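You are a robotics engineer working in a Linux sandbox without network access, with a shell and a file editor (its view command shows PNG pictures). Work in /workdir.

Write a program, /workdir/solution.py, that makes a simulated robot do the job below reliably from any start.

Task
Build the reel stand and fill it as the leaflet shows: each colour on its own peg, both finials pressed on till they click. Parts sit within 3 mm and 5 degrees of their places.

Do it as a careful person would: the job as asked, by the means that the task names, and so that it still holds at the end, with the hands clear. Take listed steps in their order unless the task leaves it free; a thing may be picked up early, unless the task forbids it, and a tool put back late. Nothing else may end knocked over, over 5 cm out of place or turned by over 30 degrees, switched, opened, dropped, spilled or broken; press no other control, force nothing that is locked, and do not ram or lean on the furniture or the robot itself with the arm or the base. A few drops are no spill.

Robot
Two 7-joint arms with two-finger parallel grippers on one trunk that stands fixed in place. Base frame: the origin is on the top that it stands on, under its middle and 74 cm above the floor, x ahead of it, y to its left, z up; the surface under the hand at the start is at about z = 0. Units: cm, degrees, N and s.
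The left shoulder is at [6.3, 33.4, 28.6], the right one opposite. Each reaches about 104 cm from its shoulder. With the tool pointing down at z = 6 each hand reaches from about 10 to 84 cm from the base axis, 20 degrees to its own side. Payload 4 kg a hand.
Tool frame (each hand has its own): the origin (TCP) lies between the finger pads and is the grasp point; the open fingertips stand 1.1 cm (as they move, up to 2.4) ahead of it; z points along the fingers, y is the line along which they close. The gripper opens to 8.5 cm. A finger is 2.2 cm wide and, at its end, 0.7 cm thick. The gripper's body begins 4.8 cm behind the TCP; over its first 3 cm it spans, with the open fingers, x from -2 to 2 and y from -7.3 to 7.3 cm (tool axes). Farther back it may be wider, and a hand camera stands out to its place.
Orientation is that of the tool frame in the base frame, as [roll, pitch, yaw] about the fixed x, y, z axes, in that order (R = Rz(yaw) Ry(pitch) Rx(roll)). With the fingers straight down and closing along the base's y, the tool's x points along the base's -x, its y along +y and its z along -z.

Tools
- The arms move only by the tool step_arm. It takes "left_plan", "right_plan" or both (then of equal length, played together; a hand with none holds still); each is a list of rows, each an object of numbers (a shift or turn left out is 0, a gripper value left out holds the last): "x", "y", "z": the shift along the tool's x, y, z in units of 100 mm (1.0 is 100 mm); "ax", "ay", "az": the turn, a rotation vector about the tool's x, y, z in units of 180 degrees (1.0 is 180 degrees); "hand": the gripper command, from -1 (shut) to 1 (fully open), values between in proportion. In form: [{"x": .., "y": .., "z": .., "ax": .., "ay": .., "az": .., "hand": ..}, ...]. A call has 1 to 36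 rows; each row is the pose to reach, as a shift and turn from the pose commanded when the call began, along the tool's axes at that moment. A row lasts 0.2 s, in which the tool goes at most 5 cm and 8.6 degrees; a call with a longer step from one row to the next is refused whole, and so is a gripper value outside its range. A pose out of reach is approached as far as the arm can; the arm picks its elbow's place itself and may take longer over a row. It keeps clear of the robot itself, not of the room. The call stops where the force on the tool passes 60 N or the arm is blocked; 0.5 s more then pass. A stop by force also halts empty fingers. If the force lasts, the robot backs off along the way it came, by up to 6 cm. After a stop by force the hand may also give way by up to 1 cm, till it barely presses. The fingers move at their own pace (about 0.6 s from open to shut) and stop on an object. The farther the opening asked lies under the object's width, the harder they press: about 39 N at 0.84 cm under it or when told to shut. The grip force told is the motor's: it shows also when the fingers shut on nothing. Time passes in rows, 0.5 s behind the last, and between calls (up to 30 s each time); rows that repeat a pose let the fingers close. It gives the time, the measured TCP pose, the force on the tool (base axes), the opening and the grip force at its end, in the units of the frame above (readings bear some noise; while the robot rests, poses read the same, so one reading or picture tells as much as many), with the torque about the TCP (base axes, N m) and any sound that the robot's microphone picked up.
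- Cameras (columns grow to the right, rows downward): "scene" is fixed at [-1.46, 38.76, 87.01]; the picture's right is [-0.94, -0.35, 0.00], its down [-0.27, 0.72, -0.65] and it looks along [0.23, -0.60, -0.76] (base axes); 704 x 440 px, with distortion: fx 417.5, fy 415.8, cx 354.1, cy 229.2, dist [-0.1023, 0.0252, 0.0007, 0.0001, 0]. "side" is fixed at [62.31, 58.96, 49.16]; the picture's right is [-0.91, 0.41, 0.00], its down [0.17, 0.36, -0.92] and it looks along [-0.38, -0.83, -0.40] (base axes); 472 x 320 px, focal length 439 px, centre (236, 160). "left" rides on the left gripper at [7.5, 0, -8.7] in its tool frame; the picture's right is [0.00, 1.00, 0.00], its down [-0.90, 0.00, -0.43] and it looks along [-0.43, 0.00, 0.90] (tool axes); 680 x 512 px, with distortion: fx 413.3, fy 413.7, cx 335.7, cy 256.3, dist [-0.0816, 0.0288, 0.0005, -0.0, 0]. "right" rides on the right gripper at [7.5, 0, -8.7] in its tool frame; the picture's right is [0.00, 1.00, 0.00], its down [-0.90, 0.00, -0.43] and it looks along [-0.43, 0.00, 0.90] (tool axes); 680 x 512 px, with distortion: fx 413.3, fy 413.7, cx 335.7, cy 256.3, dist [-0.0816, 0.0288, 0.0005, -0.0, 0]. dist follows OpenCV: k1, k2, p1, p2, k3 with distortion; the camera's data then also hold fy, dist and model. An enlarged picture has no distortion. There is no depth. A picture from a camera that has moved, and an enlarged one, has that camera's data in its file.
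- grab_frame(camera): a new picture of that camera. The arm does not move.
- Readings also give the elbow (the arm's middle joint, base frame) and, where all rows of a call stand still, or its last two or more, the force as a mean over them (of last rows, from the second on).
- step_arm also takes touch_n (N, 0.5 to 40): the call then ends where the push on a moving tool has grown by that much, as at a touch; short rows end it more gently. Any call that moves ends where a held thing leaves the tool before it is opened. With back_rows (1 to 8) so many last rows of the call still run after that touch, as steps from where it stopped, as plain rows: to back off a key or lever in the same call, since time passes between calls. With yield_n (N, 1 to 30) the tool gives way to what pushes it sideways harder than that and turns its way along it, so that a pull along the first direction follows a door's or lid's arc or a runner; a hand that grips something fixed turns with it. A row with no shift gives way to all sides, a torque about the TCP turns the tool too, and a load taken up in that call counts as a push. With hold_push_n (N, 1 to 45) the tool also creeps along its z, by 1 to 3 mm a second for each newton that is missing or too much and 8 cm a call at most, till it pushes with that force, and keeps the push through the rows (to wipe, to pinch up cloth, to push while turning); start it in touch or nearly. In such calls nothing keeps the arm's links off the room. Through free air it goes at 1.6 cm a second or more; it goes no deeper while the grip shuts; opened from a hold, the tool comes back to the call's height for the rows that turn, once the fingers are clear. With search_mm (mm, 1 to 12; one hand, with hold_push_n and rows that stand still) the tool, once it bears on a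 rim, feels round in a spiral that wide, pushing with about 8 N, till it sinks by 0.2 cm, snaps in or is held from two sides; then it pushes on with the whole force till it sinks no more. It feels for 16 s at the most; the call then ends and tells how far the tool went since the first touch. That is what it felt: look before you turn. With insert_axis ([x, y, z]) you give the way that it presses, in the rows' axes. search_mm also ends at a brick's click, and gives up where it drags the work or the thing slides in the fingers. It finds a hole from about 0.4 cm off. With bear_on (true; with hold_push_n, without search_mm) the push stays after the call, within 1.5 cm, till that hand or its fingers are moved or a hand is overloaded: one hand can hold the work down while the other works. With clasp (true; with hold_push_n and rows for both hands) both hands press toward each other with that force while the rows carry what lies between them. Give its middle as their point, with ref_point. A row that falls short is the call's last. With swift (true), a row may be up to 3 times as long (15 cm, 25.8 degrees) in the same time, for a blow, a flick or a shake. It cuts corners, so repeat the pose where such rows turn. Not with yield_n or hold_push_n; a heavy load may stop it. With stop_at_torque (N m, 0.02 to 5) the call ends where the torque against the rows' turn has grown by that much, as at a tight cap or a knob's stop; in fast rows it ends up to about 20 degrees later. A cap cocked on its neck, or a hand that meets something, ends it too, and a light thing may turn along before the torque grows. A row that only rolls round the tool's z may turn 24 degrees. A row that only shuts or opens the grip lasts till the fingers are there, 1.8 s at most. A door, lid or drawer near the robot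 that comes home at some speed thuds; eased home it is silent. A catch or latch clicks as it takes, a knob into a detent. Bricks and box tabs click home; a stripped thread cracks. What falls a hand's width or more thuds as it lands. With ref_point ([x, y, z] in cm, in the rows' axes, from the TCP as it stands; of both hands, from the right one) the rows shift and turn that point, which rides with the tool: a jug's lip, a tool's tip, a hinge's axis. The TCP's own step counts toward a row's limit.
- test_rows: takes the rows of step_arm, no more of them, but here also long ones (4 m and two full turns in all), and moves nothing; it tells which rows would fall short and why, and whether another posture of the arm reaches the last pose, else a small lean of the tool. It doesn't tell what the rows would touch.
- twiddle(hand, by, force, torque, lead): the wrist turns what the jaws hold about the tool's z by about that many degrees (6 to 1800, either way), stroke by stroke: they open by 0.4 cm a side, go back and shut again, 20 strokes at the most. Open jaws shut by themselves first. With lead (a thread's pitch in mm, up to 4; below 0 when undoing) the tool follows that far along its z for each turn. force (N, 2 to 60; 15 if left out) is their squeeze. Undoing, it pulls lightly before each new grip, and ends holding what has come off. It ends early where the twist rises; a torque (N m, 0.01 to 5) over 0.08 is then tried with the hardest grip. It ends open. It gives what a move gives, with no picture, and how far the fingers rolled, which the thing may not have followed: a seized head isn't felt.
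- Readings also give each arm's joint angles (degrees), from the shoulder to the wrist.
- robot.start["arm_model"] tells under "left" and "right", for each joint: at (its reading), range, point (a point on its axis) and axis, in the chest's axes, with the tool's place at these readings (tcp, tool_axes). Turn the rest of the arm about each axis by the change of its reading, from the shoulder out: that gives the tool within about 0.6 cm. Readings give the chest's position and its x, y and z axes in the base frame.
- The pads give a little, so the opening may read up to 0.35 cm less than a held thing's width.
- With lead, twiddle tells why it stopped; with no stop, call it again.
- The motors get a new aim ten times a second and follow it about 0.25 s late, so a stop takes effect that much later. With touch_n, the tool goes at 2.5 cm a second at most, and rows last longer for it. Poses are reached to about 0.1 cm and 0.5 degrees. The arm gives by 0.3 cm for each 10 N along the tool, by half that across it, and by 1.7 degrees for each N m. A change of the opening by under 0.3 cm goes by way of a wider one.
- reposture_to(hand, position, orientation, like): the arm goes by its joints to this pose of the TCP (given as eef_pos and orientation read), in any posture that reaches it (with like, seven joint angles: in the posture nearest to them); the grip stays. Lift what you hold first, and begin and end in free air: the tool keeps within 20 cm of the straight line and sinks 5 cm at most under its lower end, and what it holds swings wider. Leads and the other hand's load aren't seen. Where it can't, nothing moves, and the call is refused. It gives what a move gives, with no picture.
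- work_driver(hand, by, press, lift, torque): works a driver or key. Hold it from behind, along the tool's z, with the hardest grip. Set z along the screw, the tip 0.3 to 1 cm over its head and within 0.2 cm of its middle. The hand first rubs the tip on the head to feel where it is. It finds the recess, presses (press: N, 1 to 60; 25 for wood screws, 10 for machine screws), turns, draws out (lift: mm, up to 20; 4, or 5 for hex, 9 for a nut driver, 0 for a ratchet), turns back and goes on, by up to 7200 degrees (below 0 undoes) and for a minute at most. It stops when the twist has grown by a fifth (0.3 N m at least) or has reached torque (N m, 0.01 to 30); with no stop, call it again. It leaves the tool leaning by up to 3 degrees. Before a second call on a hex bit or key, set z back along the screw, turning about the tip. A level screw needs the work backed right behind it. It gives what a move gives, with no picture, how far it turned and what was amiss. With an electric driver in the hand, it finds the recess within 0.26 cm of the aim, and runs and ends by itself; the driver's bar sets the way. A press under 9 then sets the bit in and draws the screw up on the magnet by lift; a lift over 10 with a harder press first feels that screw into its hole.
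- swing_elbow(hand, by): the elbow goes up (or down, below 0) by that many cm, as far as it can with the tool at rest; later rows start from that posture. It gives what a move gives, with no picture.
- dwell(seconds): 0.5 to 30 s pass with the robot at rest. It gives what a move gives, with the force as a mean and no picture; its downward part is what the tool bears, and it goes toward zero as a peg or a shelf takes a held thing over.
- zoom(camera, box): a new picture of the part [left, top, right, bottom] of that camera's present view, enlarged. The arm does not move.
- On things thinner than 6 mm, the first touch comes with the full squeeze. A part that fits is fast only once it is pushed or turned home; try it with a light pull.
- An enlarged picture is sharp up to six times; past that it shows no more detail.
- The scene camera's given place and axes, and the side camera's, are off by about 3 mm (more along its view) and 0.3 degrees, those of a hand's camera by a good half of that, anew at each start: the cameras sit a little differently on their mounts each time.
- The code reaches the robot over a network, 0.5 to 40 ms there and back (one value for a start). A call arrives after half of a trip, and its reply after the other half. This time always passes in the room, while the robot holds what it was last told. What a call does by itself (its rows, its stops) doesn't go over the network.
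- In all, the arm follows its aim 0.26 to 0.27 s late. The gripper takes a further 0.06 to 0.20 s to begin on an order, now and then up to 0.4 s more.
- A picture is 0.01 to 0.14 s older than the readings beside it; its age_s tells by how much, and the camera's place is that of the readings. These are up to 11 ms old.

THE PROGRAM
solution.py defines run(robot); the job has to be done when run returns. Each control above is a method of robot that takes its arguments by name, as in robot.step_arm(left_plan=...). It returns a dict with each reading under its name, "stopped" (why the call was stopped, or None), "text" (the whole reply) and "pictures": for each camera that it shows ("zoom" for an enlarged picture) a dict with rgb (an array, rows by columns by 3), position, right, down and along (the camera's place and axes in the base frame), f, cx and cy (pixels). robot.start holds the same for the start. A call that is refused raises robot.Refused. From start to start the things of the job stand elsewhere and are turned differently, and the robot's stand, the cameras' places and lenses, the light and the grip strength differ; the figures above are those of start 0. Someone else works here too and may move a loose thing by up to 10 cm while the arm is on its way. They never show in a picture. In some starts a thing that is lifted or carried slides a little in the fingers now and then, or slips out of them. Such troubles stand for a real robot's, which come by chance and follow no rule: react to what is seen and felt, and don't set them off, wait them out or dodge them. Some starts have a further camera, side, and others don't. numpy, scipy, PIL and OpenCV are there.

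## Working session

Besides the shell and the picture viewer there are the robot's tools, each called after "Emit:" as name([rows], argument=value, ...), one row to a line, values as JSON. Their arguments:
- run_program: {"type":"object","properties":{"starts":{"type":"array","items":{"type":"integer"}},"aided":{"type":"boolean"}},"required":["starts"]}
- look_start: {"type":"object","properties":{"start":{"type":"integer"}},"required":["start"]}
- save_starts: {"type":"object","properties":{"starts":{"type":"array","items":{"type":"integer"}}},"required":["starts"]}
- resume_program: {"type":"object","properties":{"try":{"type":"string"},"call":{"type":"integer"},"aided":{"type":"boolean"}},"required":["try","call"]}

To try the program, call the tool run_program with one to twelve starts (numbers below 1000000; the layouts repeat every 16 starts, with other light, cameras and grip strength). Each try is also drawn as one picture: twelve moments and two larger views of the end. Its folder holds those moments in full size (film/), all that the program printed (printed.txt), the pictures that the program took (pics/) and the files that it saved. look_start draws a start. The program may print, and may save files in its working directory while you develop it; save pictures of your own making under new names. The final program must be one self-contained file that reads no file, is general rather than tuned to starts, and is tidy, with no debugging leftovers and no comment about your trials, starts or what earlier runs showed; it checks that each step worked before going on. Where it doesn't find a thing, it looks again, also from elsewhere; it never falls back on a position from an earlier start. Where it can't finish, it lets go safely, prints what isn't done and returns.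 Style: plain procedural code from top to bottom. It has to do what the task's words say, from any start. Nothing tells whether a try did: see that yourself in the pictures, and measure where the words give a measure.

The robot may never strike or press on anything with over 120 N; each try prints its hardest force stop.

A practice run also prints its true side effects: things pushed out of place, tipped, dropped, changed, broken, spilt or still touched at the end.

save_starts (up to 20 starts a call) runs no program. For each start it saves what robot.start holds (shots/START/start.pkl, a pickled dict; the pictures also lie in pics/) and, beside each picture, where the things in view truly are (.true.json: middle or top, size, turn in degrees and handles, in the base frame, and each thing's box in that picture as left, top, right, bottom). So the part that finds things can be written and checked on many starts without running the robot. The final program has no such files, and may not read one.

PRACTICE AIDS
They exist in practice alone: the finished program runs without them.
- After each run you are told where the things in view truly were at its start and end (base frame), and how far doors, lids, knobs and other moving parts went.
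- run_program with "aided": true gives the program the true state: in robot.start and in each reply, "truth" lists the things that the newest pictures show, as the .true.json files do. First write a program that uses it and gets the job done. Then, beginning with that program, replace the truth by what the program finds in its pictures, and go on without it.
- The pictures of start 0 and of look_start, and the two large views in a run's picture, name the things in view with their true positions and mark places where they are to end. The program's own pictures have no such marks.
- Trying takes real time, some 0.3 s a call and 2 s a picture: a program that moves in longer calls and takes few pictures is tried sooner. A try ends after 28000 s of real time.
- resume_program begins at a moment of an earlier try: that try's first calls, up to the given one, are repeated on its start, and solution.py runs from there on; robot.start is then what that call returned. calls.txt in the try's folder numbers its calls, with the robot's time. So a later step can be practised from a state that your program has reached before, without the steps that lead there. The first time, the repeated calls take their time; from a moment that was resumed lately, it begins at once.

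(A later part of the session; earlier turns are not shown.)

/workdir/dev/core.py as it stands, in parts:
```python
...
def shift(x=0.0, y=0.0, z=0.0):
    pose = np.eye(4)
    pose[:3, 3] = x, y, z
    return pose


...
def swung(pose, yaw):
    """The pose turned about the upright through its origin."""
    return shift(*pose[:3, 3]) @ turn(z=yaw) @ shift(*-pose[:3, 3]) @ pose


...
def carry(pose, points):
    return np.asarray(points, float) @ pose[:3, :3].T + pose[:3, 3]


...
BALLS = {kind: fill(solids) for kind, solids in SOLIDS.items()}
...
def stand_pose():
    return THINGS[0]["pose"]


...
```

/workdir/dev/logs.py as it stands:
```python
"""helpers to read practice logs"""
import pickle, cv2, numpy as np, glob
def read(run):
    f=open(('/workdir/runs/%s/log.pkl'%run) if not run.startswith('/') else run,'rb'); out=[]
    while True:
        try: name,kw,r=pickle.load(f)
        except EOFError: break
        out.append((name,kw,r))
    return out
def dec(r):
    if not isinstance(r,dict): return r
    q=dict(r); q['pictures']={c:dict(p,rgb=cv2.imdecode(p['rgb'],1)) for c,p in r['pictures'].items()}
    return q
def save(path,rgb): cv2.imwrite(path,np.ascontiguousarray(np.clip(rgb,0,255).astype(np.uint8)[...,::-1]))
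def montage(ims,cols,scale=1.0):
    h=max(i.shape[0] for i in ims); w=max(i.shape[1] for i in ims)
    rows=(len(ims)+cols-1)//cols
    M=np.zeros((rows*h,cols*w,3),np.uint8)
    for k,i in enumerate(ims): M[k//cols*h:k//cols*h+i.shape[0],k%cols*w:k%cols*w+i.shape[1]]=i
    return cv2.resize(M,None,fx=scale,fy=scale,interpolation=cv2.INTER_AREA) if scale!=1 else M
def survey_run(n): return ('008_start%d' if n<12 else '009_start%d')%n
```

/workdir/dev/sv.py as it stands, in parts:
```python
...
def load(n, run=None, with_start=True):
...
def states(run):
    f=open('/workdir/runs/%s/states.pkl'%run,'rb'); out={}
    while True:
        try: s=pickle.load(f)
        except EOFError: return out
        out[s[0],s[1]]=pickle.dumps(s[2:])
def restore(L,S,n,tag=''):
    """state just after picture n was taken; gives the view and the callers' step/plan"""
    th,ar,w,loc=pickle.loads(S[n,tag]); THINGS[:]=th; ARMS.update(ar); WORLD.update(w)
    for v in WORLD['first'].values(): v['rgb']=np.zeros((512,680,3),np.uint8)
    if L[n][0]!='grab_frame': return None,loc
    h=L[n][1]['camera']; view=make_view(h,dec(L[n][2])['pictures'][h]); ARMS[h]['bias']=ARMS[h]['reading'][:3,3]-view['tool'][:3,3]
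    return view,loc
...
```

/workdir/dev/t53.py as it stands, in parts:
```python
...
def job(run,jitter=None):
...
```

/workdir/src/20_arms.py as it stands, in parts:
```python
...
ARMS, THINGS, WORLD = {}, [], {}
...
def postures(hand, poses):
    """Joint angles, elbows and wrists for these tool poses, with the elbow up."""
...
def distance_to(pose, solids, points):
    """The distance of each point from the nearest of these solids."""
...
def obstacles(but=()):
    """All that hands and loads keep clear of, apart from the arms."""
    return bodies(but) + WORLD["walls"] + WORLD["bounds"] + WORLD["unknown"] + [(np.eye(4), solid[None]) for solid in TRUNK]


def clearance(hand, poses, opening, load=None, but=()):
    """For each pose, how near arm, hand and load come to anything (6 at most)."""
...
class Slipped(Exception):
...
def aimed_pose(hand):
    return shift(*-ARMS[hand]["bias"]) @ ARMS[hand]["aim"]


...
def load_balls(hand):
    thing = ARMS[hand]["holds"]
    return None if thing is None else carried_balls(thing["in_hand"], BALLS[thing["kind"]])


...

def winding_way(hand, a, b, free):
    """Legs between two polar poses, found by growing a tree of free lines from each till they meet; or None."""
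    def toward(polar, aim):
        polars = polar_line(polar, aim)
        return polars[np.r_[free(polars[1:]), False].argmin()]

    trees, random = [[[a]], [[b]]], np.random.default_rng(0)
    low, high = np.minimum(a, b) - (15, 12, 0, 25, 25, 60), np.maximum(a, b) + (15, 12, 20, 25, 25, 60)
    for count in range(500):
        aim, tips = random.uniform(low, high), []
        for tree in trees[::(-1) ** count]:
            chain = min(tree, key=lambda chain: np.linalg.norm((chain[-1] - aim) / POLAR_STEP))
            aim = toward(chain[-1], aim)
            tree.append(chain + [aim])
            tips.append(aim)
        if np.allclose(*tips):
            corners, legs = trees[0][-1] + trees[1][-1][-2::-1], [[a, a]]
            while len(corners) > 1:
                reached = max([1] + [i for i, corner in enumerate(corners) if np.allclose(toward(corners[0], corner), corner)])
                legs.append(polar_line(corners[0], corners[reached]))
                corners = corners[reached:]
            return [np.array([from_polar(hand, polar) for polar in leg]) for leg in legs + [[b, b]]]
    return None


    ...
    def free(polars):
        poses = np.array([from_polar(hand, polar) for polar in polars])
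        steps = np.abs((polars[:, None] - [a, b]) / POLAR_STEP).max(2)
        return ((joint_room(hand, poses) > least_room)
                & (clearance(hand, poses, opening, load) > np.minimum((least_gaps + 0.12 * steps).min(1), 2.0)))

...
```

```bash
cd /workdir && cat src/40_finding*; cat dev/t53.py
```

```text
# ------------------------------------------------------------------------------------------ finding parts

CELL, BINS, SAMPLES = 0.25, 24, 60
LEAST_SHARE = {"base": 0.4, "leaflet": 0.6, "cheek": 0.6, "rail": 0.65, "bar": 0.7, "reel": 0.58, "finial": 0.72}
YAWS = {"base": range(0, 180, 2), "leaflet": range(-40, 41), "cheek": range(0, 360, 3), "rail": range(0, 360, 2),
        "bar": range(0, 360, 2), "reel": range(0, 360, 12), "finial": range(0, 360, 15)}
# The ways in which a fallen part may be turned, lying or leaning on something.
TUMBLES = {"cheek": [turn(x=lean) @ turn(y=roll) for roll in range(-108, 109, 9) for lean in (0, -7, 7, -14, 14)],
           "rail": [turn(y=lean) @ turn(x=roll) for roll in range(-120, 121, 30) for lean in range(0, 36, 5)],
           "bar": [turn(y=lean) @ turn(x=roll) for roll in range(0, 180, 30) for lean in range(0, 56, 5)],
           "reel": [turn(y=lean) for lean in range(0, 91, 15)],
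           "finial": [turn(y=lean) for lean in (0, 28, 56, 84, 112, 140)]}
# How high up it may have come to rest.
TOP_LEVELS = {"cheek": 4, "rail": 11, "bar": 18, "reel": 15, "finial": 18}
# The ways in which a part may slide in the fingers, along and about the tool's axes.
SLIDE_UNITS = np.array([1, 1, 1, 25, 10, 25])
SLIDES = np.array([(x, 0, z, roll, tilt, 0) for x in (0, 0.3, -0.3, 0.6, -0.6) for z in (0, 0.5, -0.5)
                   for roll in (0, 11, -11) for tilt in (0, 5, -5)])


def on_level(eyes, rays, z):
    return eyes + rays * (z - eyes[..., 2:]) / rays[..., 2:]


def sliding(kind, pose):
    """The pivot and the spread of a fit in which a part may slide and turn on what it rests on."""
    spins = kind in ROUND and abs(pose[2, 2]) > 0.99
    return shift(*pose[:3, 3]), np.array([1.0, 1.0, 0.0, 0.0, 0.0, 0.0 if spins else 10.0])


def floating(kind, pose):
    """The pivot and the spread of a fit in which a part may move in every way."""
    return pose @ shift(*BALLS[kind][:, :3].mean(0)), np.array([1.0, 1.0, 1.0, 15.0, 15.0, 0.0 if kind in ROUND else 15.0])


def upright(pose):
    """Whether a part stands on the table as it was laid out."""
    return pose[2, 2] > 0.9999 and abs(pose[2, 3]) < 0.01


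def may_rest(known, kind, pose, slack):
    """Whether a part at this pose bears on this kit's end of the table or on known parts, and goes through nothing."""
    balls, known = carried_balls(pose, BALLS[kind]), known + [(np.eye(4), TRUNK)]
    distances = np.array([balls[:, 2]] + [distance_to(*body, balls[:, :3]) for body in known])
    bears = [True] + [solids is not SOLIDS["leaflet"] for _, solids in known]
    return (pose[1, 3] < WORLD["left_end"] + 13 and distances.min() > -slack
            and (distances[bears] - balls[:, 3]).min() < 2.3 * slack)


def picture_edges(view):
    """For each edge pixel of a picture: the eye, the ray through it, and a ray one pixel farther along the edge."""
    image = cv2.GaussianBlur(np.sqrt(view["rgb"] + np.float32(10)), (0, 0), 0.7)
    across, down = (cv2.Sobel(image, cv2.CV_32F, *order) for order in ((1, 0), (0, 1)))
    rows, columns = np.nonzero(cv2.Canny(np.int16(100 * across), np.int16(100 * down), 130, 220, L2gradient=True))
    slopes = np.stack([across[rows, columns], down[rows, columns]], -1)
    slope = unit(slopes[np.arange(len(rows)), (slopes ** 2).sum(2).argmax(1)])
    eye, pixels = view["camera"][:3, 3], np.c_[columns, rows]
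    rays, ahead = rays_through(view, pixels), rays_through(view, pixels + np.c_[-slope[:, 1], slope[:, 0]])
    keep = unit(rays)[:, 2] < -0.5
    keep[keep] = in_sight(view, on_level(eye, rays[keep], 2), [])
    return np.stack([0 * rays + eye, rays, ahead], 1)[keep]


def open_edges(view, known, z=0.0):
    """The edges in a view as points and directions at this height, apart from those that known bodies would hide."""
    if view["edges"] is None:
        view["edges"] = picture_edges(view)
    points, ahead = (on_level(view["edges"][:, 0], view["edges"][:, i], z) for i in (1, 2))
    eye = view["camera"][:3, 3]
    shown = unhidden(eye, points + 1.5 * unit(points - eye), known, 0.2)
    return points[shown], unit(ahead - points)[shown]


def outline(kind, rest):
    """Points, directions and shades of the edges that a part in this pose shows from above."""
    camera = shift(z=300) @ DOWNWARD
    edges = facing(EDGES[kind], carry(inverse(rest), camera[:3, 3]))
    points, directions = edge_points(edges, inverse(camera) @ rest)
    points, directions = carry(camera, points), directions @ camera[:3, :3].T
    shown = np.flatnonzero(unhidden(camera[:3, 3], points + [0, 0, 0.6], [(rest, SOLIDS[kind])], 0.06)
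                           & (np.abs(directions[:, 2]) < 0.8))
    shown = shown[np.linspace(0, len(shown) - 1, SAMPLES).astype(int)]
    return points[shown], directions[shown], edges[shown, 7] * (rest[2, 2] > 0.9)


def edge_map(views, known, z, corner, size):
    """By direction and by cell of the table, how well these views show an edge at this height (4 at most)."""
    total = np.zeros((BINS, size, size), np.uint8)
    for view in views:
        points, directions = open_edges(view, known, z)
        cells = np.clip(np.round((points[:, :2] - corner) / CELL).astype(int), 0, size - 1)
        grid = np.zeros_like(total)
        for slack in (-0.7, 0, 0.7):
            bins = np.round(bearing(*directions[:, :2].T) * BINS / 360 + slack).astype(int) % BINS
            grid[bins, cells[:, 0], cells[:, 1]] = 1
        total += np.array([cv2.dilate(plane, np.ones((3, 3), np.uint8)) for plane in grid]) + grid
    return np.minimum(total, 4)


def guesses(views, known, kind, rests, area, most):
    """Rough poses of a part in one of these rests within the area (x, y, half width), by how much of its outline shows."""
    rim, size = int(np.linalg.norm(EDGES[kind][:, :3], axis=1).max() / CELL) + 4, int(2 * area[2] / CELL)
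    corner = np.array(area[:2]) - area[2]
    maps, peaks = {}, []
    for rest in rests:
        points, directions, shades = outline(kind, rest)
        keys = [(round(3 * z) / 3, shade != 0) for z, shade in zip(points[:, 2], shades)]
        for z, shaded in set(keys) - set(maps):
            grid = edge_map(views, known, z, corner - rim * CELL, size + 2 * rim)
            maps[z, shaded] = grid if shaded else np.maximum(grid[:BINS // 2], grid[BINS // 2:])
        best, best_yaw = np.zeros((size, size), np.uint8), np.zeros((size, size), np.int16)
        for yaw in [0] if kind in ROUND and rest[2, 2] > 0.99 else YAWS[kind]:
            cells = np.round(carry(turn(z=yaw), points)[:, :2] / CELL).astype(int) + rim
            bins = np.round((bearing(*directions[:, :2].T) + yaw + 180 * (shades < 0)) * BINS / 360).astype(int)
            votes = np.zeros_like(best)
            for (i, j), k, key in zip(cells.tolist(), bins.tolist(), keys):
                votes += maps[key][k % len(maps[key]), i:i + size, j:j + size]
            best_yaw[votes > best] = yaw
            best = np.maximum(best, votes)
        for _ in range(2 + 3 * most // len(rests)):
            i, j = np.unravel_index(best.argmax(), best.shape)
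            peaks.append((int(best[i, j]), shift(*corner + CELL * np.array([i, j])) @ turn(z=best_yaw[i, j]) @ rest))
            cv2.circle(best, (int(j), int(i)), int(1.5 / CELL), 0, -1)
    return [pose for votes, pose in sorted(peaks, key=lambda peak: -peak[0])[:6 * most]
            if votes > 0.6 * SAMPLES and may_rest(known, kind, pose, 0.35 if len(rests) == 1 else 0.8)][:most]


def best_fits(views, known, kind, poses, freedom, wanted, least_merit=0.0):
    """Fits a part from each of these rough poses, and gives the best fits that leave each other room."""
    fits, found = [], []
    for pose in poses:
        motion, doubt, share, count = fit_parts(views, [(kind, pose)], known, *freedom(kind, pose), (0.6, 0.3, 0.15))
        if share > LEAST_SHARE[kind] and count > 35 and doubt[:3].max() < 0.2:
            fits.append((share * count / (count + 0.2 * len(EDGES[kind])), motion @ pose))
    for merit, pose in sorted(fits, key=lambda fit: -fit[0]):
        if len(found) < wanted and merit > least_merit and may_rest(known + found, kind, pose, 0.35):
            dbg("found", kind, pose[:3, 3], pose[2, :3], float(merit))
            found.append((pose, SOLIDS[kind]))
    return [pose for pose, _ in found]


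def find_standing(views, kind, lost):
    """Where the views show these lost things standing on the table, beside the known bodies."""
    known = bodies() + held_bodies() + WORLD["walls"]
    eyes = np.array([view["camera"][:3, 3] for view in views])
    area = (*eyes[:, :2].mean(0), eyes[:, 2].max() + np.ptp(eyes[:, :2], axis=0).max() / 2)
    if kind == "leaflet":  # Another kit's leaflet may stand farther off; the stand's own is behind its base.
        area = (*stand_pose()[:2, 3] + [22, 0], 26)
    poses = guesses(views, known, kind, [np.eye(4)], area, len(lost) + 6 + 2 * len(views))
    return best_fits(views, known, kind, poses + [thing["pose"] for thing in lost[:2] if upright(thing["pose"])], sliding, len(lost))


def find_fallen(views, kind, lost, near):
    """Where views from several sides show these lost things near this point, however they lie and on whatever.

    A poor fit counts only once a whole search has brought no better one.
    """
    known, poses = bodies() + WORLD["walls"], [thing["pose"] for thing in lost]
    poses += guesses(views, known, kind, [np.eye(4)], (*near[:2], 40), 6)
    for levels in ([0], np.arange(1.6, TOP_LEVELS[kind], 1.6)):
        rests = [resting(kind, attitude, level) for attitude in TUMBLES[kind] for level in levels]
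        poses += guesses(views, known, kind, rests, (*near[:2], 24), 30)
    poses = best_fits(views, known, kind, poses, floating, len(lost),
                      LEAST_SHARE[kind] * all(thing["searches"] < 2 for thing in lost))
    return [shift(*pose[:2, 3]) @ turn(z=bearing(*pose[:2, 0]))
            if np.abs(carry(pose, EDGES[kind][:, :3])[:, 2] - EDGES[kind][:, 2]).max() < 0.5 else pose for pose in poses]


def find_walls(views):
    """Takes the strongest long line at the back of the table, and that at its right, for the foot of a wall.

    While a wall isn't seen, the arms keep out of all room beyond the parts and their own first places.
    """
    points, directions = (np.concatenate(part) for part in zip(*(open_edges(view, bodies()) for view in views)))
    inside = np.array([pose[:3, 3] for pose, _ in bodies()] + [view["tool"][:3, 3] for view in WORLD["first"].values()])
    WORLD.update(walls=[], bounds=[])
    for heading, nearest in ((0, 62), (-90, 39)):
        local, along = carry(turn(z=-heading), points), carry(turn(z=-heading), directions)
        nearest = max(nearest, carry(turn(z=-heading), inside)[:, 0].max() + 2)
        cells = np.unique(np.round(local[(np.abs(along[:, 0]) < 0.15) & (local[:, 0] > nearest), :2]).astype(int), axis=0)
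        lengths = np.bincount(cells[:, 0], minlength=1)
        seen = lengths.max() >= 12
        distance = np.flatnonzero(lengths >= 0.7 * lengths.max())[0] - 0.5 if seen else nearest + 4
        dbg("wall", heading, distance, lengths.max())
        WORLD["walls" if seen else "bounds"].append((turn(z=heading), np.array([box(distance, 200, -150, 150, -10, 150)])))


def tint_of(views, pose):
    """The tint of the label of the reel at this pose, which is the same at both ends."""
    spokes = np.stack([ring(0, 0, REEL_TOP, r, 24)[:, :3] for r in (0.8, 0.95, 1.1, 1.33, 1.37, 1.4, 1.43)], 1)
    tints = []
    for view in views:
        for end in (pose, pose @ shift(z=REEL_TOP) @ DOWNWARD):
            shown = in_sight(view, carry(end, spokes[:, -1] + [0, 0, 0.1]), bodies())
            if shown.sum() >= 6 and angle_between(end[:3, 2], view["camera"][:3, 3] - carry(end, [0, 0, REEL_TOP])) < 75:
                pixels = project(view, carry(end, spokes[shown]))
                colours = np.log(np.maximum(sample(view["rgb"], pixels, cv2.INTER_CUBIC), 0) + 5)
                label, rim = np.median(colours[:, :3], (0, 1)), np.median(colours[:, 3:].max(1), 0)
                tints.append([label[0] - label[1], label[2] - label[1], (label - rim).mean()])
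    return np.median(tints, 0) if tints else None


def things_of(kind, *states):
    return [thing for thing in THINGS if thing["kind"] == kind and (not states or thing["state"] in states)]


def claim(views, kinds=tuple(COUNTS), fallen_near=None):
    """Finds in these views what it can of the things whose place isn't known."""
    for kind in kinds:
        lost = things_of(kind, "lost")
        if not lost:
            continue
        poses = find_standing(views, kind, lost) if fallen_near is None else find_fallen(views, kind, lost, fallen_near)
        tints = [tint_of(views, pose) if kind == "reel" else np.zeros(3) for pose in poses]
        costs = [[(0.3 if thing["tint"] is None or tint is None else np.linalg.norm(thing["tint"] - tint))
                  + 0.002 * gap_between(thing["pose"], pose) for pose, tint in zip(poses, tints)] for thing in lost]
        for i, j in zip(*linear_sum_assignment(np.reshape(costs, (len(lost), len(poses))))):
            if lost[i]["tint"] is None:
                lost[i]["tint"] = tints[j]
            if lost[i]["tint"] is not None:
                lost[i].update(pose=poses[j], state="loose", searches=0)


def camera_slide(view):
    """About how far a camera sits off its place on the hand, by where it sees the open fingers."""
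    fits = []
    for start in np.mgrid[-3:4, -2:3, -2:3].reshape(3, -1).T * [0.17, 0.22, 0.4]:
        sighting = (view, FINGER_EDGES, lambda numbers, start=start: inverse(MOUNT @ shift(*start + numbers)))
        numbers, _, share, _ = fit_edges([sighting], (0.15, 0.15, 0.25), (0.15, 0.08, 0.05))
        fits.append((share, start + numbers))
    return max(fits, key=lambda fit: fit[0])[1]


def calibrate(views, things):
    """Finds how each camera sits on its hand, and each arm on the table, from the fingers and these things."""
    sightings = []
    for view in views:
        first, rough = 9 * list(SIDES).index(view["hand"]), ARMS[view["hand"]]["mount"][:3, 3]

        def mount(numbers, first=first, rough=rough):
            return shift(*rough + numbers[first + 3:first + 6]) @ turn(*numbers[first + 6:first + 9])

        sightings.append((view, FINGER_EDGES, lambda numbers, mount=mount: inverse(MOUNT @ mount(numbers))))
        for i, thing in enumerate(things):
            def place(numbers, view=view, first=first, mount=mount, at=18 + 3 * i, pose=thing["pose"]):
                camera = shift(*numbers[first:first + 3]) @ view["told"] @ mount(numbers)
                return inverse(camera) @ shift(*numbers[at:at + 2]) @ swung(pose, numbers[at + 2])

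            sightings.append((view, shown_edges(view, thing["kind"], thing["pose"], bodies([thing])), place))
    spread = [0.1, 0.1, 0.1, 0.1, 0.1, 0.1, 0.2, 0.2, 0.2] * 2 + [1, 1, 3] * len(things)
    numbers, _, share, _ = fit_edges(sightings, spread, (0.3, 0.2, 0.12, 0.08, 0.05))
    for arm, (offset, slide, tilt) in zip(ARMS.values(), numbers[:18].reshape(2, 3, 3)):
        arm.update(offset=offset, mount=shift(*arm["mount"][:3, 3] + slide) @ turn(*tilt))
        dbg("calibration", offset, arm["mount"][:3, 3], slide, tilt, float(share))
    for thing, (x, y, yaw) in zip(things, numbers[18:].reshape(-1, 3)):
        thing["pose"] = shift(x, y) @ swung(thing["pose"], yaw)
    for view in views:
        calibrated(view)


def see_things(views, wanted, fallen_near=None):
    """Checks the places of the loose things in these views, and after a fall those of the stand's parts too.

    A thing that isn't at its place is sought; if it isn't found, it counts as lost only if it is wanted.
    """
    doubtful = []
    for thing in THINGS[2:]:
        kind, pose, state = thing["kind"], thing["pose"], thing["state"]
        near = [view for view in views if gap_between(pose, view["camera"]) < 1.7 * view["camera"][2, 3]]
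        if state == "loose" or state == "placed" and fallen_near is not None:
            pivot, spread = sliding(kind, pose)
            motion, _, share, count = fit_parts(near, [(kind, pose)], bodies([thing]) + held_bodies(), pivot,
                                                0.3 * spread, (0.5, 0.25, 0.1))
            if count > 35 and share < (0.72 if state == "loose" else 0.4):
                dbg("doubtful", kind, pose[:3, 3], float(share), count)
                thing["state"] = "lost"
                doubtful.append((thing, dict(thing, state=state), share))
            elif count > 35 and state == "loose":
                thing["pose"] = motion @ pose
    claim(views, TUMBLES, fallen_near)
    for thing, before, share in doubtful:
        missed = before["state"] == "loose" and share < LEAST_SHARE[thing["kind"]] - 0.1
        if thing["state"] == "lost" and not (missed and any(thing is one for one in wanted)):
            thing.update(before)
        elif before["state"] == "placed" and misfit(thing["kind"], thing["pose"], before["pose"]) < 0.8:
            thing.update(before)


def fit_stand(view, pose, slack):
    """Fits the stand's frame as a whole from this rough pose. Gives the share of its edges seen, and its motion."""
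    frame = [thing for thing in THINGS if thing["state"] == "placed" and thing["kind"] not in ROUND]
    jump = pose @ inverse(stand_pose())
    motion, doubt, share, count = fit_parts(
        [view], [(thing["kind"], jump @ thing["pose"]) for thing in frame], bodies(frame) + held_bodies(),
        pose, (slack, slack, min(slack / 3, 0.06), 0, 0, 4 * slack), (0.2 + slack, 0.3, 0.15, 0.08))
    dbg("stand", (motion @ pose - stand_pose())[:3, 3], turn_of(motion @ jump)[2], doubt[[0, 1, 2, 5]], float(share), count)
    return share * (count > 20), motion @ jump


def see_stand(view, slack=0.5, carriers=()):
    """Fits the stand, first within about this slack, and then the carriers on it. False if it isn't in view."""
    share, motion = fit_stand(view, stand_pose(), slack)
    if share < 0.75:
        loose = bodies([thing for thing in THINGS if thing["state"] == "placed"])
        for pose in guesses([view], loose, "base", [np.eye(4)], (*stand_pose()[:2, 3], 13), 5):
            pose = pose @ turn(z=180 * (pose[:3, 0] @ stand_pose()[:3, 0] < 0))
            rival = fit_stand(view, pose, 0.5)
            if rival[0] > max(share + 0.12, 0.65):
                share, motion = rival
    if share < 0.5:
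        return False
    arm = ARMS[view["hand"]]
    change = np.clip(arm["offset"][2] - motion[2, 3], -0.3, 0.3) - arm["offset"][2]
    arm.update(offset=arm["offset"] + [0, 0, change], bias=arm["bias"] - [0, 0, change])
    calibrated(view)
    for thing in THINGS:
        if thing["state"] == "placed":
            thing["pose"] = shift(z=-motion[2, 3]) @ motion @ thing["pose"]
    for thing in carriers:
        motion, _, share, count = fit_parts([view], [(thing["kind"], thing["pose"])], bodies([thing]) + held_bodies(),
                                            thing["pose"], (0.03, 0.03, 0, 0, 0, 0.15), (0.15, 0.08))
        if share > 0.6 and count > 40:
            dbg("carrier", (motion @ thing["pose"] - thing["pose"])[:2, 3], turn_of(motion)[2], float(share), count)
            thing["pose"] = motion @ thing["pose"]
    return True


def learn_load(view, thing):
    """Fits a part that has just been gripped, and notes just where its edges show, to tell later if it has slid.

    False if it isn't where it should be along the fingers' faces.
    """
    kind, others = thing["kind"], bodies([thing])
    pose = view["tool"] @ thing["in_hand"]
    pose = fit_parts([view], [(kind, pose)], others, view["camera"], (0.03, 0.03, 0, 0, 0, 0.1), (0.12, 0.08, 0.05))[0] @ pose
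    edges, local = shown_edges(view, kind, pose, others), inverse(view["camera"]) @ pose
    thing.update(in_hand=inverse(view["tool"]) @ pose, edges=edges)
    if not len(edges):
        return False
    pixels, normals, strength = find_edges(view, edges, local, 2.0)
    miss, wider = (misses_of(view, edges + bulge * np.eye(8)[6], local, pixels, normals) for bulge in (0, 0.1))
    edges[:, 6] -= 0.1 * miss / (wider - miss)
    thing["edges"] = edges[strength > 0.6]
    telling = np.abs(edges[:, 3:6] @ pose[:3, :3].T @ unit(np.cross(view["tool"][:3, 1], [0, 0, 1]))) < 0.9
    dbg("gripped", kind, float((strength[telling] > 0.6).sum() / max(1, telling.sum())), telling.sum())
    return (strength[telling] > 0.6).sum() > 0.5 * telling.sum()


def see_load(view):
    """Checks where the held part sits in the fingers, and follows it if it has slid. False if it isn't seen."""
    thing, pads = ARMS[view["hand"]]["holds"], shift(z=1.4)
    in_hand, mount, rolls = thing["in_hand"], inverse(view["camera"]) @ view["tool"], thing["kind"] == "finial"
    points = carry(view["camera"], edge_points(thing["edges"], mount @ in_hand)[0])
    edges, fits = thing["edges"][in_sight(view, points, bodies())], []
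    if len(edges) < 15:
        return True
    for start in np.vstack([np.zeros(6), SLIDES[(SLIDES[:, 3] == 0) | rolls]]):
        spread = (0.001,) * 6 if not fits else (0.3, 0.05, 0.3, 5, 5, 5) if rolls else (0.3, 0.02, 0.3, 0.3, 5, 0.3)
        slide = start + fit_edges([(view, edges, lambda numbers, start=start: mount @ nudged(in_hand, start + numbers, pads))],
                                  spread, (0.3, 0.2, 0.1, 0.05, 0.03))[0]
        local = mount @ nudged(in_hand, slide, pads)
        pixels, normals, strength = find_edges(view, edges, local, 2.0)
        match = np.mean((strength > 0.4) / (1 + (misses_of(view, edges, local, pixels, normals) / 0.6) ** 2))
        fits.append((match - 0.03 * (len(fits) > 0) - 0.02 * np.linalg.norm(slide / SLIDE_UNITS), match, slide))
    _, match, slide = max(fits, key=lambda fit: fit[0])
    dbg("load", slide, float(fits[0][1]), slide is not fits[0][2], float(match), len(edges), 0)
    if match > 0.35:
        thing["in_hand"] = nudged(in_hand, slide, pads)
    return match > 0.35
"""whole job on the kinematic mock, from a run's first step: planner and ways only"""
from t44 import *
log=[]
core.dbg=lambda *a: log.append('W%d/%.1f'%a[1:3] if a[0]=='way' and (a[1]>1 or a[2]<1) else 'NOWAY' if a[0]=='no way' else '')
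def job(run,jitter=None):
    L,S=read(run),states(run); first=min(n for n,t in S if t); v,loc=restore(L,S,first,'step'); steps=leaflet_steps(); m=Mock(); note(m.r); out=[]; t0=time.time()
    for st in steps:
        goal=stand_pose()@st['seat']; k=st['kind']; log.clear(); done=False
        if jitter: jitter(candidates(st)[0])
        for i in range(12):
            th,plan=choose(st,goal); dest=goal
            if plan is None:
                for one in [th]+neighbours(th):
                    dest,plan=plan_stopover(one,goal if one is th else one['pose']); log.append('via' if one is th else 'nb')
                    if plan: th=one; break
            if plan is None: break
            h=plan['hand']; g=th['pose']@plan['take_twin']@plan['grasp']
            if not go(m,h,[backed_off(g,HOVER)],plan['width']+2.4): th['failed'].append(plan['key']); continue
            glide(m,h,g,opening=plan['width']); th.update(state='held',in_hand=inverse(plan['grasp'])); ARMS[h]['holds']=th; rise(m,h,5)
            tool=dest@plan['give_twin']@plan['grasp']; ok=go(m,h,[shift(z=5 if dest is not goal else ENTRIES[k]+3 if k in ROUND else HOVER)@tool])
            glide(m,h,tool if ok else g); release(m,h,plan['width'],'placed' if ok and dest is goal else 'loose')
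            if ok: th.update(pose=dest,failed=[])
            else: th['failed'].append(plan['key'])
            if ok and dest is goal: done=True; break
        s=' '.join(filter(None,log))
        if s or not done: out.append('%s: %s'%(st['name'].replace(' reel',''),s[:60])+('' if done else ' FAILED %s'%th['pose'][:2,3]))
        if not done: th.update(pose=goal,state='placed')
    print(run,'%.0fs'%(time.time()-t0),' | '.join(out),flush=True)
if __name__=='__main__':
    for run in sys.argv[1:]: job(run)
```

```bash
cd /workdir && python3 - <<'E'
import json,glob
for s in range(16):
    seen={}
    for f in glob.glob(f'shots/{s}/pics/*.true.json'):
        d=json.load(open(f))
        for t in (d if isinstance(d,list) else d.get('things',d)):
            seen[t['name']]=t
    near=[(n,t.get('middle') or t.get('top')) for n,t in seen.items()]
    near=[(n,p) for n,p in near if min(((p[0]-6)**2+(abs(p[1])-33)**2)**.5,(p[0]**2+p[1]**2)**.5)<17]
    print(s,near)
E
cat dev/t44.py; ls runs | tail -30
```

```text
"""replays go() for every take and carry of some runs on a kinematic mock"""
from sv import *
import sys
core.VERBOSE=False
class Mock:
    class Refused(Exception): pass
    def __init__(s):
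        s.r={'stopped':None}; s.T={}; s.moved=set()
        for h in SIDES: s.r[h+'_joint angles']=ARMS[h]['joints']; s.r[h+'_grip_width']=ARMS[h]['opening']; s.set(h,ARMS[h]['aim'])
        s.moved=set()
    def set(s,h,T):
        s.T[h]=T;q,e,w=postures(h,T[None]);s.r=dict(s.r); s.moved.add(h)
        assert abs(q[0,6]-s.r[h+'_joint angles'][6])<100,('q7 jump',q,s.r[h+'_joint angles'])
        s.r.update({h+'_eef_pos':list(T[:3,3]),h+'_orientation':list(Rotation.from_matrix(T[:3,:3]).as_euler('xyz',degrees=True)),h+'_joint angles':list(q[0]),h+'_elbow':list(e[0])})
    def step_arm(s,**kw):
        for h in SIDES:
            T0=s.T[h]
            for r in kw.get(h+'_plan',[]):
                T=T0@shift(r['x']*10,r['y']*10,r['z']*10)@turn(r['ax']*180,r['ay']*180,r['az']*180)
                assert gap_between(T,s.T[h])<5 and np.linalg.norm(turn_of(inverse(T)@s.T[h]))<8.6
                s.set(h,T)
                if 'hand' in r: s.r[h+'_grip_width']=(r['hand']+1)*4.25
        return s.r
    def reposture_to(s,hand,position,orientation,like):
        T=shift(*position);T[:3,:3]=Rotation.from_euler('xyz',orientation,degrees=True).as_matrix(); s.set(hand,T); return s.r
if __name__=='__main__':
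  for run in sys.argv[1:]:
    L,S=read(run),states(run); tot=0; cnt=0; was=False
    for n,tag in sorted(S):
        v,loc=restore(L,S,n,tag); plan=loc.get('plan'); held=any(a['holds'] for a in ARMS.values()); first=held and not was; was=held
        if not plan or 'step' not in loc: continue
        hand=plan['hand']; k=loc['step']['kind']
        if tag:
            th,p=choose(loc['step'],seat_pose(loc['step']))
            if th is None: continue
            planned=th['pose']@plan['take_twin']@plan['grasp']; goal=backed_off(planned,HOVER); op=plan['width']+2.4; direct=p is not None
        elif first and direct:
            ARMS[hand]['aim']=shift(z=5)@ARMS[hand]['aim']; goal=over_seat(loc['step'],plan,ENTRIES[k]+3 if k in ROUND else HOVER); op=None
        else: continue
        m=Mock(); note(m.r); t=time.time(); pk=ARMS[OTHER[hand]]['parked']; ok=go(m,hand,[goal],op); t=time.time()-t; tot+=t; cnt+=1
        if not ok or pk and OTHER[hand] in m.moved or t>4: print(run[9:],n,tag,k,hand[0],goal[:3,3].round(0),'ok' if ok else 'FAIL',hand_pose(OTHER[hand])[:3,3].round(0) if OTHER[hand] in m.moved else '','%.1fs'%t,flush=True)
    print(run,cnt,'mean %.1f s'%(tot/cnt))
013_start13
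013_start2
013_start4
013_start7
014_start1
014_start2
014_start3
014_start7
015_start11
015_start12
015_start5
015_start6
015_start8
015_start9
016_start112
016_start113
016_start114
016_start115
016_start116
016_start117
016_start118
016_start119
017_start120
017_start121
017_start122
017_start123
017_start124
017_start125
017_start126
017_start127Traceback (most recent call last):
  File "<stdin>", line 9, in <module>
TypeError: 'NoneType' object is not subscriptable
```

```bash
cd /workdir && python3 - <<'E'
import json,glob
f=glob.glob('shots/11/pics/*.true.json')[0]
print(open(f).read()[:700])
E
cd dev; cat sv.py; cat > t54.py <<'E'
from sv import *
core.VERBOSE=False
for run in ['016_start%d'%i for i in range(112,120)]+['017_start%d'%i for i in range(120,128)]:
    L,S=read(run),states(run); first=min(n for n,t in S if t); v,loc=restore(L,S,first,'step')
    out=[]
    for t in THINGS[2:]:
        p=t['pose'][:3,3]; d=min(np.hypot(p[0]-6,abs(p[1])-33),np.hypot(p[0],p[1]))
        if d<16: out.append('%s(%.0f,%.0f)d%.0f'%(t['kind'],p[0],p[1],d))
    print(run[-3:],stand_pose()[:2,3].round(0),[round(float(s[0][0]-s[0][3])) for p,s in WORLD['walls']+WORLD['bounds']],' '.join(out))
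E
python3 t54.py
```

```text
{"time_s": 0.0, "things": [{"name": "reel stand base", "centre": [26.1, -0.5, 0.9], "size": [25.0, 19.4, 1.8], "yaw": -86.0, "tilt": 0, "foot_top_z": [0.0, 1.8], "box": [204, 171, 296, 226]}, {"name": "stepped cheek", "centre": [23.1, -18.0, 8.4], "size": [1.8, 17.0, 16.8], "yaw": -92.0, "tilt": 0, "foot_top_z": [0.0, 16.8], "box": [215, 125, 267, 176]}, {"name": "stepped cheek", "centre": [25.5, -21.7, 8.4], "size": [1.8, 17.0, 16.8], "yaw": -90.0, "tilt": 0, "foot_top_z": [0.0, 16.8], "box": [205, 122, 257, 172]}, {"name": "peg rail", "centre": [27.8, 18.1, 2.2], "size": [24.0, 3.6, 4.4], "yaw": 6.0, "tilt": 0, "foot_top_z": [0.0, 4.4], "box": [214, 214, 307, 248]}, {"name": "peg rail", "c
from logs import *
import core
from core import *
import time
np.set_printoptions(precision=2,suppress=True,linewidth=200)
def load(n, run=None, with_start=True):
    L=read(run or survey_run(n)); st=dec(L[0][2]); begin(st)
    views=[make_view(h,st['pictures'][h]) for h in SIDES] if with_start else []
    truth={t['name']:t for t in st.get('truth',[])}
    for nm,kw,r in L[1:]:
        if not isinstance(r,dict): continue
        if 'time' in r and 'left_eef_pos' in r: note(r)
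        for t in r.get('truth') or []: truth[t['name']]=t
        if nm=='grab_frame': views.append(make_view(kw['camera'],dec(r)['pictures'][kw['camera']]))
    return views,truth
def draw(view,parts,scale=1,others=()):
    im=cv2.resize(view['rgb'],None,fx=scale,fy=scale,interpolation=cv2.INTER_CUBIC)
    for kind,pose in parts:
        e=shown_edges(view,kind,pose,[(p,SOLIDS[k]) for k,p in parts if p is not pose]+list(others))
        if not len(e): continue
        px=to_pixels(view,edge_points(e,inverse(view['camera'])@pose)[0])
        for u,v in (px+0.5)*scale-0.5: cv2.circle(im,(int(round(u)),int(round(v))),int(scale>1.6),(0,255,255),-1)
    return im
def all_views(run):
    L=read(run); st=dec(L[0][2]); begin(st); views=[]
    for k,(nm,kw,r) in enumerate(L):
        if not isinstance(r,dict) or k==0: continue
        if 'left_eef_pos' in r: note(r)
        if nm in('grab_frame','zoom'):
            v=make_view(kw['camera'],list(dec(r)['pictures'].values())[0]); v['call']=k; views.append(v)
    return views
def found(n):
    views,truth=load(n)
    th,room,cal=pickle.load(open('/workdir/dev/found%d.pkl'%n,'rb'))
    THINGS[:]=th; WORLD.update(room)
    for h in cal: ARMS[h].update(offset=cal[h][0],mount=cal[h][1])
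    for v in views: calibrated(v)
    return views,truth
def states(run):
    f=open('/workdir/runs/%s/states.pkl'%run,'rb'); out={}
    while True:
        try: s=pickle.load(f)
        except EOFError: return out
        out[s[0],s[1]]=pickle.dumps(s[2:])
def restore(L,S,n,tag=''):
    """state just after picture n was taken; gives the view and the callers' step/plan"""
    th,ar,w,loc=pickle.loads(S[n,tag]); THINGS[:]=th; ARMS.update(ar); WORLD.update(w)
    for v in WORLD['first'].values(): v['rgb']=np.zeros((512,680,3),np.uint8)
    if L[n][0]!='grab_frame': return None,loc
    h=L[n][1]['camera']; view=make_view(h,dec(L[n][2])['pictures'][h]); ARMS[h]['bias']=ARMS[h]['reading'][:3,3]-view['tool'][:3,3]
    return view,loc
def draw_hits(view,kind,pose,others,scale=2.5,gain=3,gamma=.7,pad=14):
    e=shown_edges(view,kind,pose,others); P=inverse(view['camera'])@pose; pt=edge_points(e,P)[0]; px=to_pixels(view,pt); a,nn,st=find_edges(view,e,P,2.5)
    im=cv2.resize((255*(view['rgb']/255.)**gamma).astype(np.uint8),None,fx=scale,fy=scale,interpolation=cv2.INTER_CUBIC)
    for p,q,s in zip(px,a,st):
        A=tuple(np.round((p+.5)*scale-.5).astype(int).tolist()); B=tuple(np.round((p+gain*(q-p)+.5)*scale-.5).astype(int).tolist())
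        if s<.5: cv2.circle(im,A,2,(0,0,255),-1)
        else: cv2.line(im,A,B,(0,255,0) if np.linalg.norm(p-q)<1 else (255,0,0),1); cv2.circle(im,A,1,(255,255,0),-1)
    lo=np.maximum((px.min(0)-pad)*scale,0).astype(int); hi=((px.max(0)+pad)*scale).astype(int)
    return im[lo[1]:hi[1],lo[0]:hi[0]]
def row(ims):
    h=max(i.shape[0] for i in ims); return np.hstack([np.pad(i,((0,h-i.shape[0]),(0,4),(0,0))) for i in ims])
112 [ 27. -26.] [74, 84] reel(13,-43)d12
113 [ 26. -28.] [74, 84] reel(13,-44)d13 reel(2,-41)d9
114 [31.  7.] [74, 54] reel(15,-30)d9 reel(7,-8)d10 reel(20,-32)d15
115 [30. -2.] [74, 64] reel(17,-35)d11 finial(17,-42)d14
116 [ 25. -34.] [74, 94] reel(1,-44)d12
117 [29.  4.] [74, 54] reel(12,-4)d12 reel(14,-26)d10
118 [ 27. -31.] [74, 88] 
119 [ 26. -34.] [74, 94] reel(7,-49)d16
120 [25.  8.] [74, 54] reel(18,-31)d12 reel(15,-24)d13 reel(19,-37)d14
121 [29.  1.] [74, 54] reel(19,-31)d13 reel(16,-41)d13
122 [35. 17.] [74, 44] reel(6,-13)d14 reel(6,10)d12 reel(10,-22)d11
123 [26. -0.] [68, 58] reel(11,-9)d14 reel(3,-18)d15 reel(12,-25)d11 reel(2,-43)d11 finial(19,-38)d14
124 [25. 11.] [68, 48] reel(5,11)d12 reel(0,-22)d12 reel(10,-6)d12 finial(15,-20)d16
125 [21.  6.] [74, 54] reel(7,-22)d11 reel(18,-30)d12
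126 [23.  7.] [74, 54] reel(15,-25)d12
127 [24. 15.] [74, 44] reel(11,-6)d12
```

```bash
cd /workdir/dev && cat both.sh && cat > t55.py <<'E'
from t53 import *
rng=np.random.default_rng(5)
def jit(th):
    balls=BALLS[th['kind']]
    for i in range(200):
        a=rng.uniform(0,6.28); r=rng.uniform(4,10)
        p=shift(r*np.cos(a),r*np.sin(a))@swung(th['pose'],rng.uniform(-20,20))
        pts=carry(p,balls[:,:3])
        if pts[:,0].min()>-2 and min((distance_to(q,s,pts)-balls[:,3]).min() for q,s in obstacles([th]))>1.0:
            th['pose']=p; return
for run in sys.argv[1:]: job(run,jit)
E
(timeout 570 python3 t55.py 016_start114 016_start115 016_start117 017_start120 016_start113 > /tmp/a.txt 2>&1 &) ; timeout 570 python3 t55.py 017_start123 017_start122 017_start124 017_start127 017_start121 > /tmp/b.txt 2>&1; sleep 3; cat /tmp/a.txt /tmp/b.txt
```

```text
#!/bin/bash
export OMP_NUM_THREADS=1 OPENBLAS_NUM_THREADS=1
python3 $1 0 1 2 3 4 5 6 7 > /tmp/a 2>&1 & python3 $1 8 9 10 11 12 13 14 15 > /tmp/b 2>&1; wait; cat /tmp/a /tmp/b
016_start114 7s brown: W1/0.7 W1/0.7 | right finial: W1/0.1 W1/0.2
016_start115 7s 
016_start117 8s middle rail: W3/1.0
017_start120 7s yellow: W1/0.6 W1/0.7 | teal: W1/0.6 W1/0.6
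016_start113 4s orange: W1/0.9
017_start123 21s blue: W4/0.8 W4/0.4 | pink: W3/1.2 | brown: W1/0.9 | black: W1/0.9
017_start122 6s orange: W1/0.9 W1/0.9 | brown: W1/0.9 W1/0.9
017_start124 10s bottom rail: W2/0.9 | middle rail: W3/1.2 | brown: W2/0.5 | black: W1/0.7 W1/0.6
017_start127 7s blue: W1/0.8 W1/0.8
017_start121 5s top rail: W2/1.3 | right finial: W1/0.6 W1/0.6
```

```bash
cd /workdir/dev && cat > t56.py <<'E'
from t53 import *
import inspect
src=inspect.getsource(core.winding_way)
def variant(lo,hi,n,filt):
    s=src.replace("(15, 12, 0, 25, 25, 60)",str(lo)).replace("(15, 12, 20, 25, 25, 60)",str(hi)).replace("range(500)","range(%d)"%n)
    if filt:
        s=s.replace("    for count in range(%d):\n        aim, tips = random.uniform(low, high), []"%n,"    aims=random.uniform(low,high,(%d,6)); aims=aims[np.concatenate([free(aims[i:i+500]) for i in range(0,len(aims),500)])]; print(len(aims),end=' ')\n    for count,aim in enumerate(aims):\n        tips=[]"%n)
    s=s.replace("        if np.allclose(*tips):","        if np.allclose(*tips):\n            print('at',count,end=' ')")
    d=dict(core.__dict__); exec(s,d); return d['winding_way']
orig=core.winding_way
def spy(hand,a,b,free):
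    print(hand,a,b)
    for args in (((15,12,0,25,25,60),(15,12,20,25,25,60),500,0),((15,12,0,25,25,60),(15,12,35,25,25,60),1000,0),((15,12,0,25,25,60),(15,12,35,25,25,60),4000,1),((15,12,0,25,25,30),(15,6,50,25,25,30),4000,1)):
        t=time.time(); r=variant(*args)(hand,a,b,free); print('   ',args,None if r is None else len(r),'%.1fs'%(time.time()-t),flush=True)
    return orig(hand,a,b,free)
core.winding_way=spy
job('017_start123')
E
OMP_NUM_THREADS=1 timeout 570 python3 t56.py
```

```text
right [-115.58   11.62   10.45   27.34   23.42  -49.42] [ 62.59  40.04  18.95 -31.59  17.27  61.33]
    ((15, 12, 0, 25, 25, 60), (15, 12, 20, 25, 25, 60), 500, 0) None 7.3s
at 710     ((15, 12, 0, 25, 25, 60), (15, 12, 35, 25, 25, 60), 1000, 0) 7 11.1s
778 at 765     ((15, 12, 0, 25, 25, 60), (15, 12, 35, 25, 25, 60), 4000, 1) 6 12.7s
594 at 545     ((15, 12, 0, 25, 25, 30), (15, 6, 50, 25, 25, 30), 4000, 1) 6 9.1s
right [-114.68   11.47    9.65   27.7    22.99  -50.32] [ 62.3   39.92  18.15 -31.68  17.11  61.63]
    ((15, 12, 0, 25, 25, 60), (15, 12, 20, 25, 25, 60), 500, 0) None 7.2s
at 738     ((15, 12, 0, 25, 25, 60), (15, 12, 35, 25, 25, 60), 1000, 0) 6 11.6s
804 at 580     ((15, 12, 0, 25, 25, 60), (15, 12, 35, 25, 25, 60), 4000, 1) 6 9.8s
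614     ((15, 12, 0, 25, 25, 30), (15, 6, 50, 25, 25, 30), 4000, 1) None 9.6s
right [-116.44   11.78   11.15   26.99   23.83  -48.56] [ 62.89  40.15  19.65 -31.5   17.43  61.04]
    ((15, 12, 0, 25, 25, 60), (15, 12, 20, 25, 25, 60), 500, 0) None 7.8s
at 327     ((15, 12, 0, 25, 25, 60), (15, 12, 35, 25, 25, 60), 1000, 0) 7 5.2s
764     ((15, 12, 0, 25, 25, 60), (15, 12, 35, 25, 25, 60), 4000, 1) None 12.2s
584     ((15, 12, 0, 25, 25, 30), (15, 6, 50, 25, 25, 30), 4000, 1) None 9.4s
right [-117.6    11.99   10.49   30.91   28.43  -47.4 ] [ 63.29  40.31  18.99 -36.6   20.59  60.64]
    ((15, 12, 0, 25, 25, 60), (15, 12, 20, 25, 25, 60), 500, 0) None 8.2s
    ((15, 12, 0, 25, 25, 60), (15, 12, 35, 25, 25, 60), 1000, 0) None 18.4s
687     ((15, 12, 0, 25, 25, 60), (15, 12, 35, 25, 25, 60), 4000, 1) None 14.1s
530 at 153     ((15, 12, 0, 25, 25, 30), (15, 6, 50, 25, 25, 30), 4000, 1) 7 3.5s
right [-115.44   11.6     9.47   36.53   31.13  -49.56] [-25.59  23.12   9.47 -31.23  36.45  40.59]
    ((15, 12, 0, 25, 25, 60), (15, 12, 20, 25, 25, 60), 500, 0) None 7.3s
    ((15, 12, 0, 25, 25, 60), (15, 12, 35, 25, 25, 60), 1000, 0) None 17.1s
311     ((15, 12, 0, 25, 25, 60), (15, 12, 35, 25, 25, 60), 4000, 1) None 5.1s
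218     ((15, 12, 0, 25, 25, 30), (15, 6, 50, 25, 25, 30), 4000, 1) None 3.6s
right [-116.54   11.79   10.27   35.93   31.83  -48.46] [-25.11  23.34  10.27 -30.93  36.71  40.11]
    ((15, 12, 0, 25, 25, 60), (15, 12, 20, 25, 25, 60), 500, 0) None 7.7s
    ((15, 12, 0, 25, 25, 60), (15, 12, 35, 25, 25, 60), 1000, 0) None 16.2s
314     ((15, 12, 0, 25, 25, 60), (15, 12, 35, 25, 25, 60), 4000, 1) None 5.2s
223     ((15, 12, 0, 25, 25, 30), (15, 6, 50, 25, 25, 30), 4000, 1) None 3.6s
017_start123 295s red: W1/1.0 | orange: W1/0.6 W1/0.6 | blue: NOWAY NOWAY NOWAY NOWAY via NOWAY via NOWAY via W1/0.5
```

```bash
cd /workdir/dev && cat > t57.py <<'E'
from t53 import *
orig=core.plan_way
n=[0]
def spy(hand,goal,opening):
    st=aimed_pose(hand)
    r=orig(hand,goal,opening)
    if hand=='right' and min(np.hypot(p[0,3]-2,p[1,3]+43) for p in (st,goal))<4:
        print('from',postures(hand,st[None])[0][0].round(0),'to',postures(hand,goal[None])[0][0].round(0),None if r is None else len(r))
        if r is not None:
            P=np.concatenate(r); g=clearance(hand,P,opening,load_balls(hand)); q,e,w=postures(hand,P)
            for i in range(0,len(P),max(1,len(P)//12)): print('   ',P[i,:3,3].round(0),q[i].round(0),w[i].round(0),round(g[i],1))
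        n[0]+=1
        if n[0]>1: sys.exit()
    return r
core.plan_way=spy
job('017_start123')
E
OMP_NUM_THREADS=1 timeout 570 python3 t57.py
```

```text
from [-30.  -2.  -0.  86.   0.  96.  90.] to [-146.   20.   -0.  136.  -13.   59.   -9.] 3
    [ 32. -48.  43.] [-30.  -2.  -0.  86.   0.  96.  90.] [ 32. -48.  74.] 3.5
    [ 32. -48.  50.] [-30.   1.  -0.  69.   0. 110.  90.] [ 32. -48.  81.] 3.5
    [ 25. -48.  50.] [-40.  -6.  -0.  75.  -2. 112.  80.] [ 25. -49.  81.] 2.2
    [ 18. -45.  49.] [-56. -14.  -0.  85.  -5. 114.  69.] [ 17. -49.  80.] 2.2
    [ 12. -42.  46.] [-74. -21.  -0.  95.  -7. 115.  61.] [ 10. -48.  76.] 3.6
    [  9. -39.  41.] [-94. -25.  -0. 107.  -6. 113.  56.] [  5. -46.  71.] 4.6
    [  7. -37.  40.] [-112.  -25.   -0.  111.   -5.  113.   49.] [  1. -45.  69.] 2.9
    [  6. -37.  40.] [-125.  -23.   -0.  111.   -5.  115.   36.] [ -3. -46.  68.] 2.8
    [  5. -38.  40.] [-133.  -18.   -0.  110.   -6.  115.   18.] [ -6. -46.  67.] 2.9
    [  4. -41.  40.] [-139.  -12.   -0.  108.   -9.  114.   -1.] [-11. -48.  66.] 3.2
    [  1. -43.  40.] [-146.   -5.   -0.  105.  -12.  114.  -20.] [-17. -48.  65.] 3.3
    [  1. -43.  34.] [-146.   -3.   -0.  114.  -11.  103.  -18.] [-17. -48.  59.] 0.4
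    [  1. -43.  26.] [-146.    3.   -0.  125.  -11.   87.  -15.] [-17. -48.  51.] 0.4
    [  1. -43.  18.] [-146.   13.   -0.  133.  -12.   69.  -11.] [-17. -48.  43.] 1.2
from [-146.   27.   -0.  138.  -14.   50.   -6.] to [81. 37.  0. 88. 24. 83. 34.] None
```

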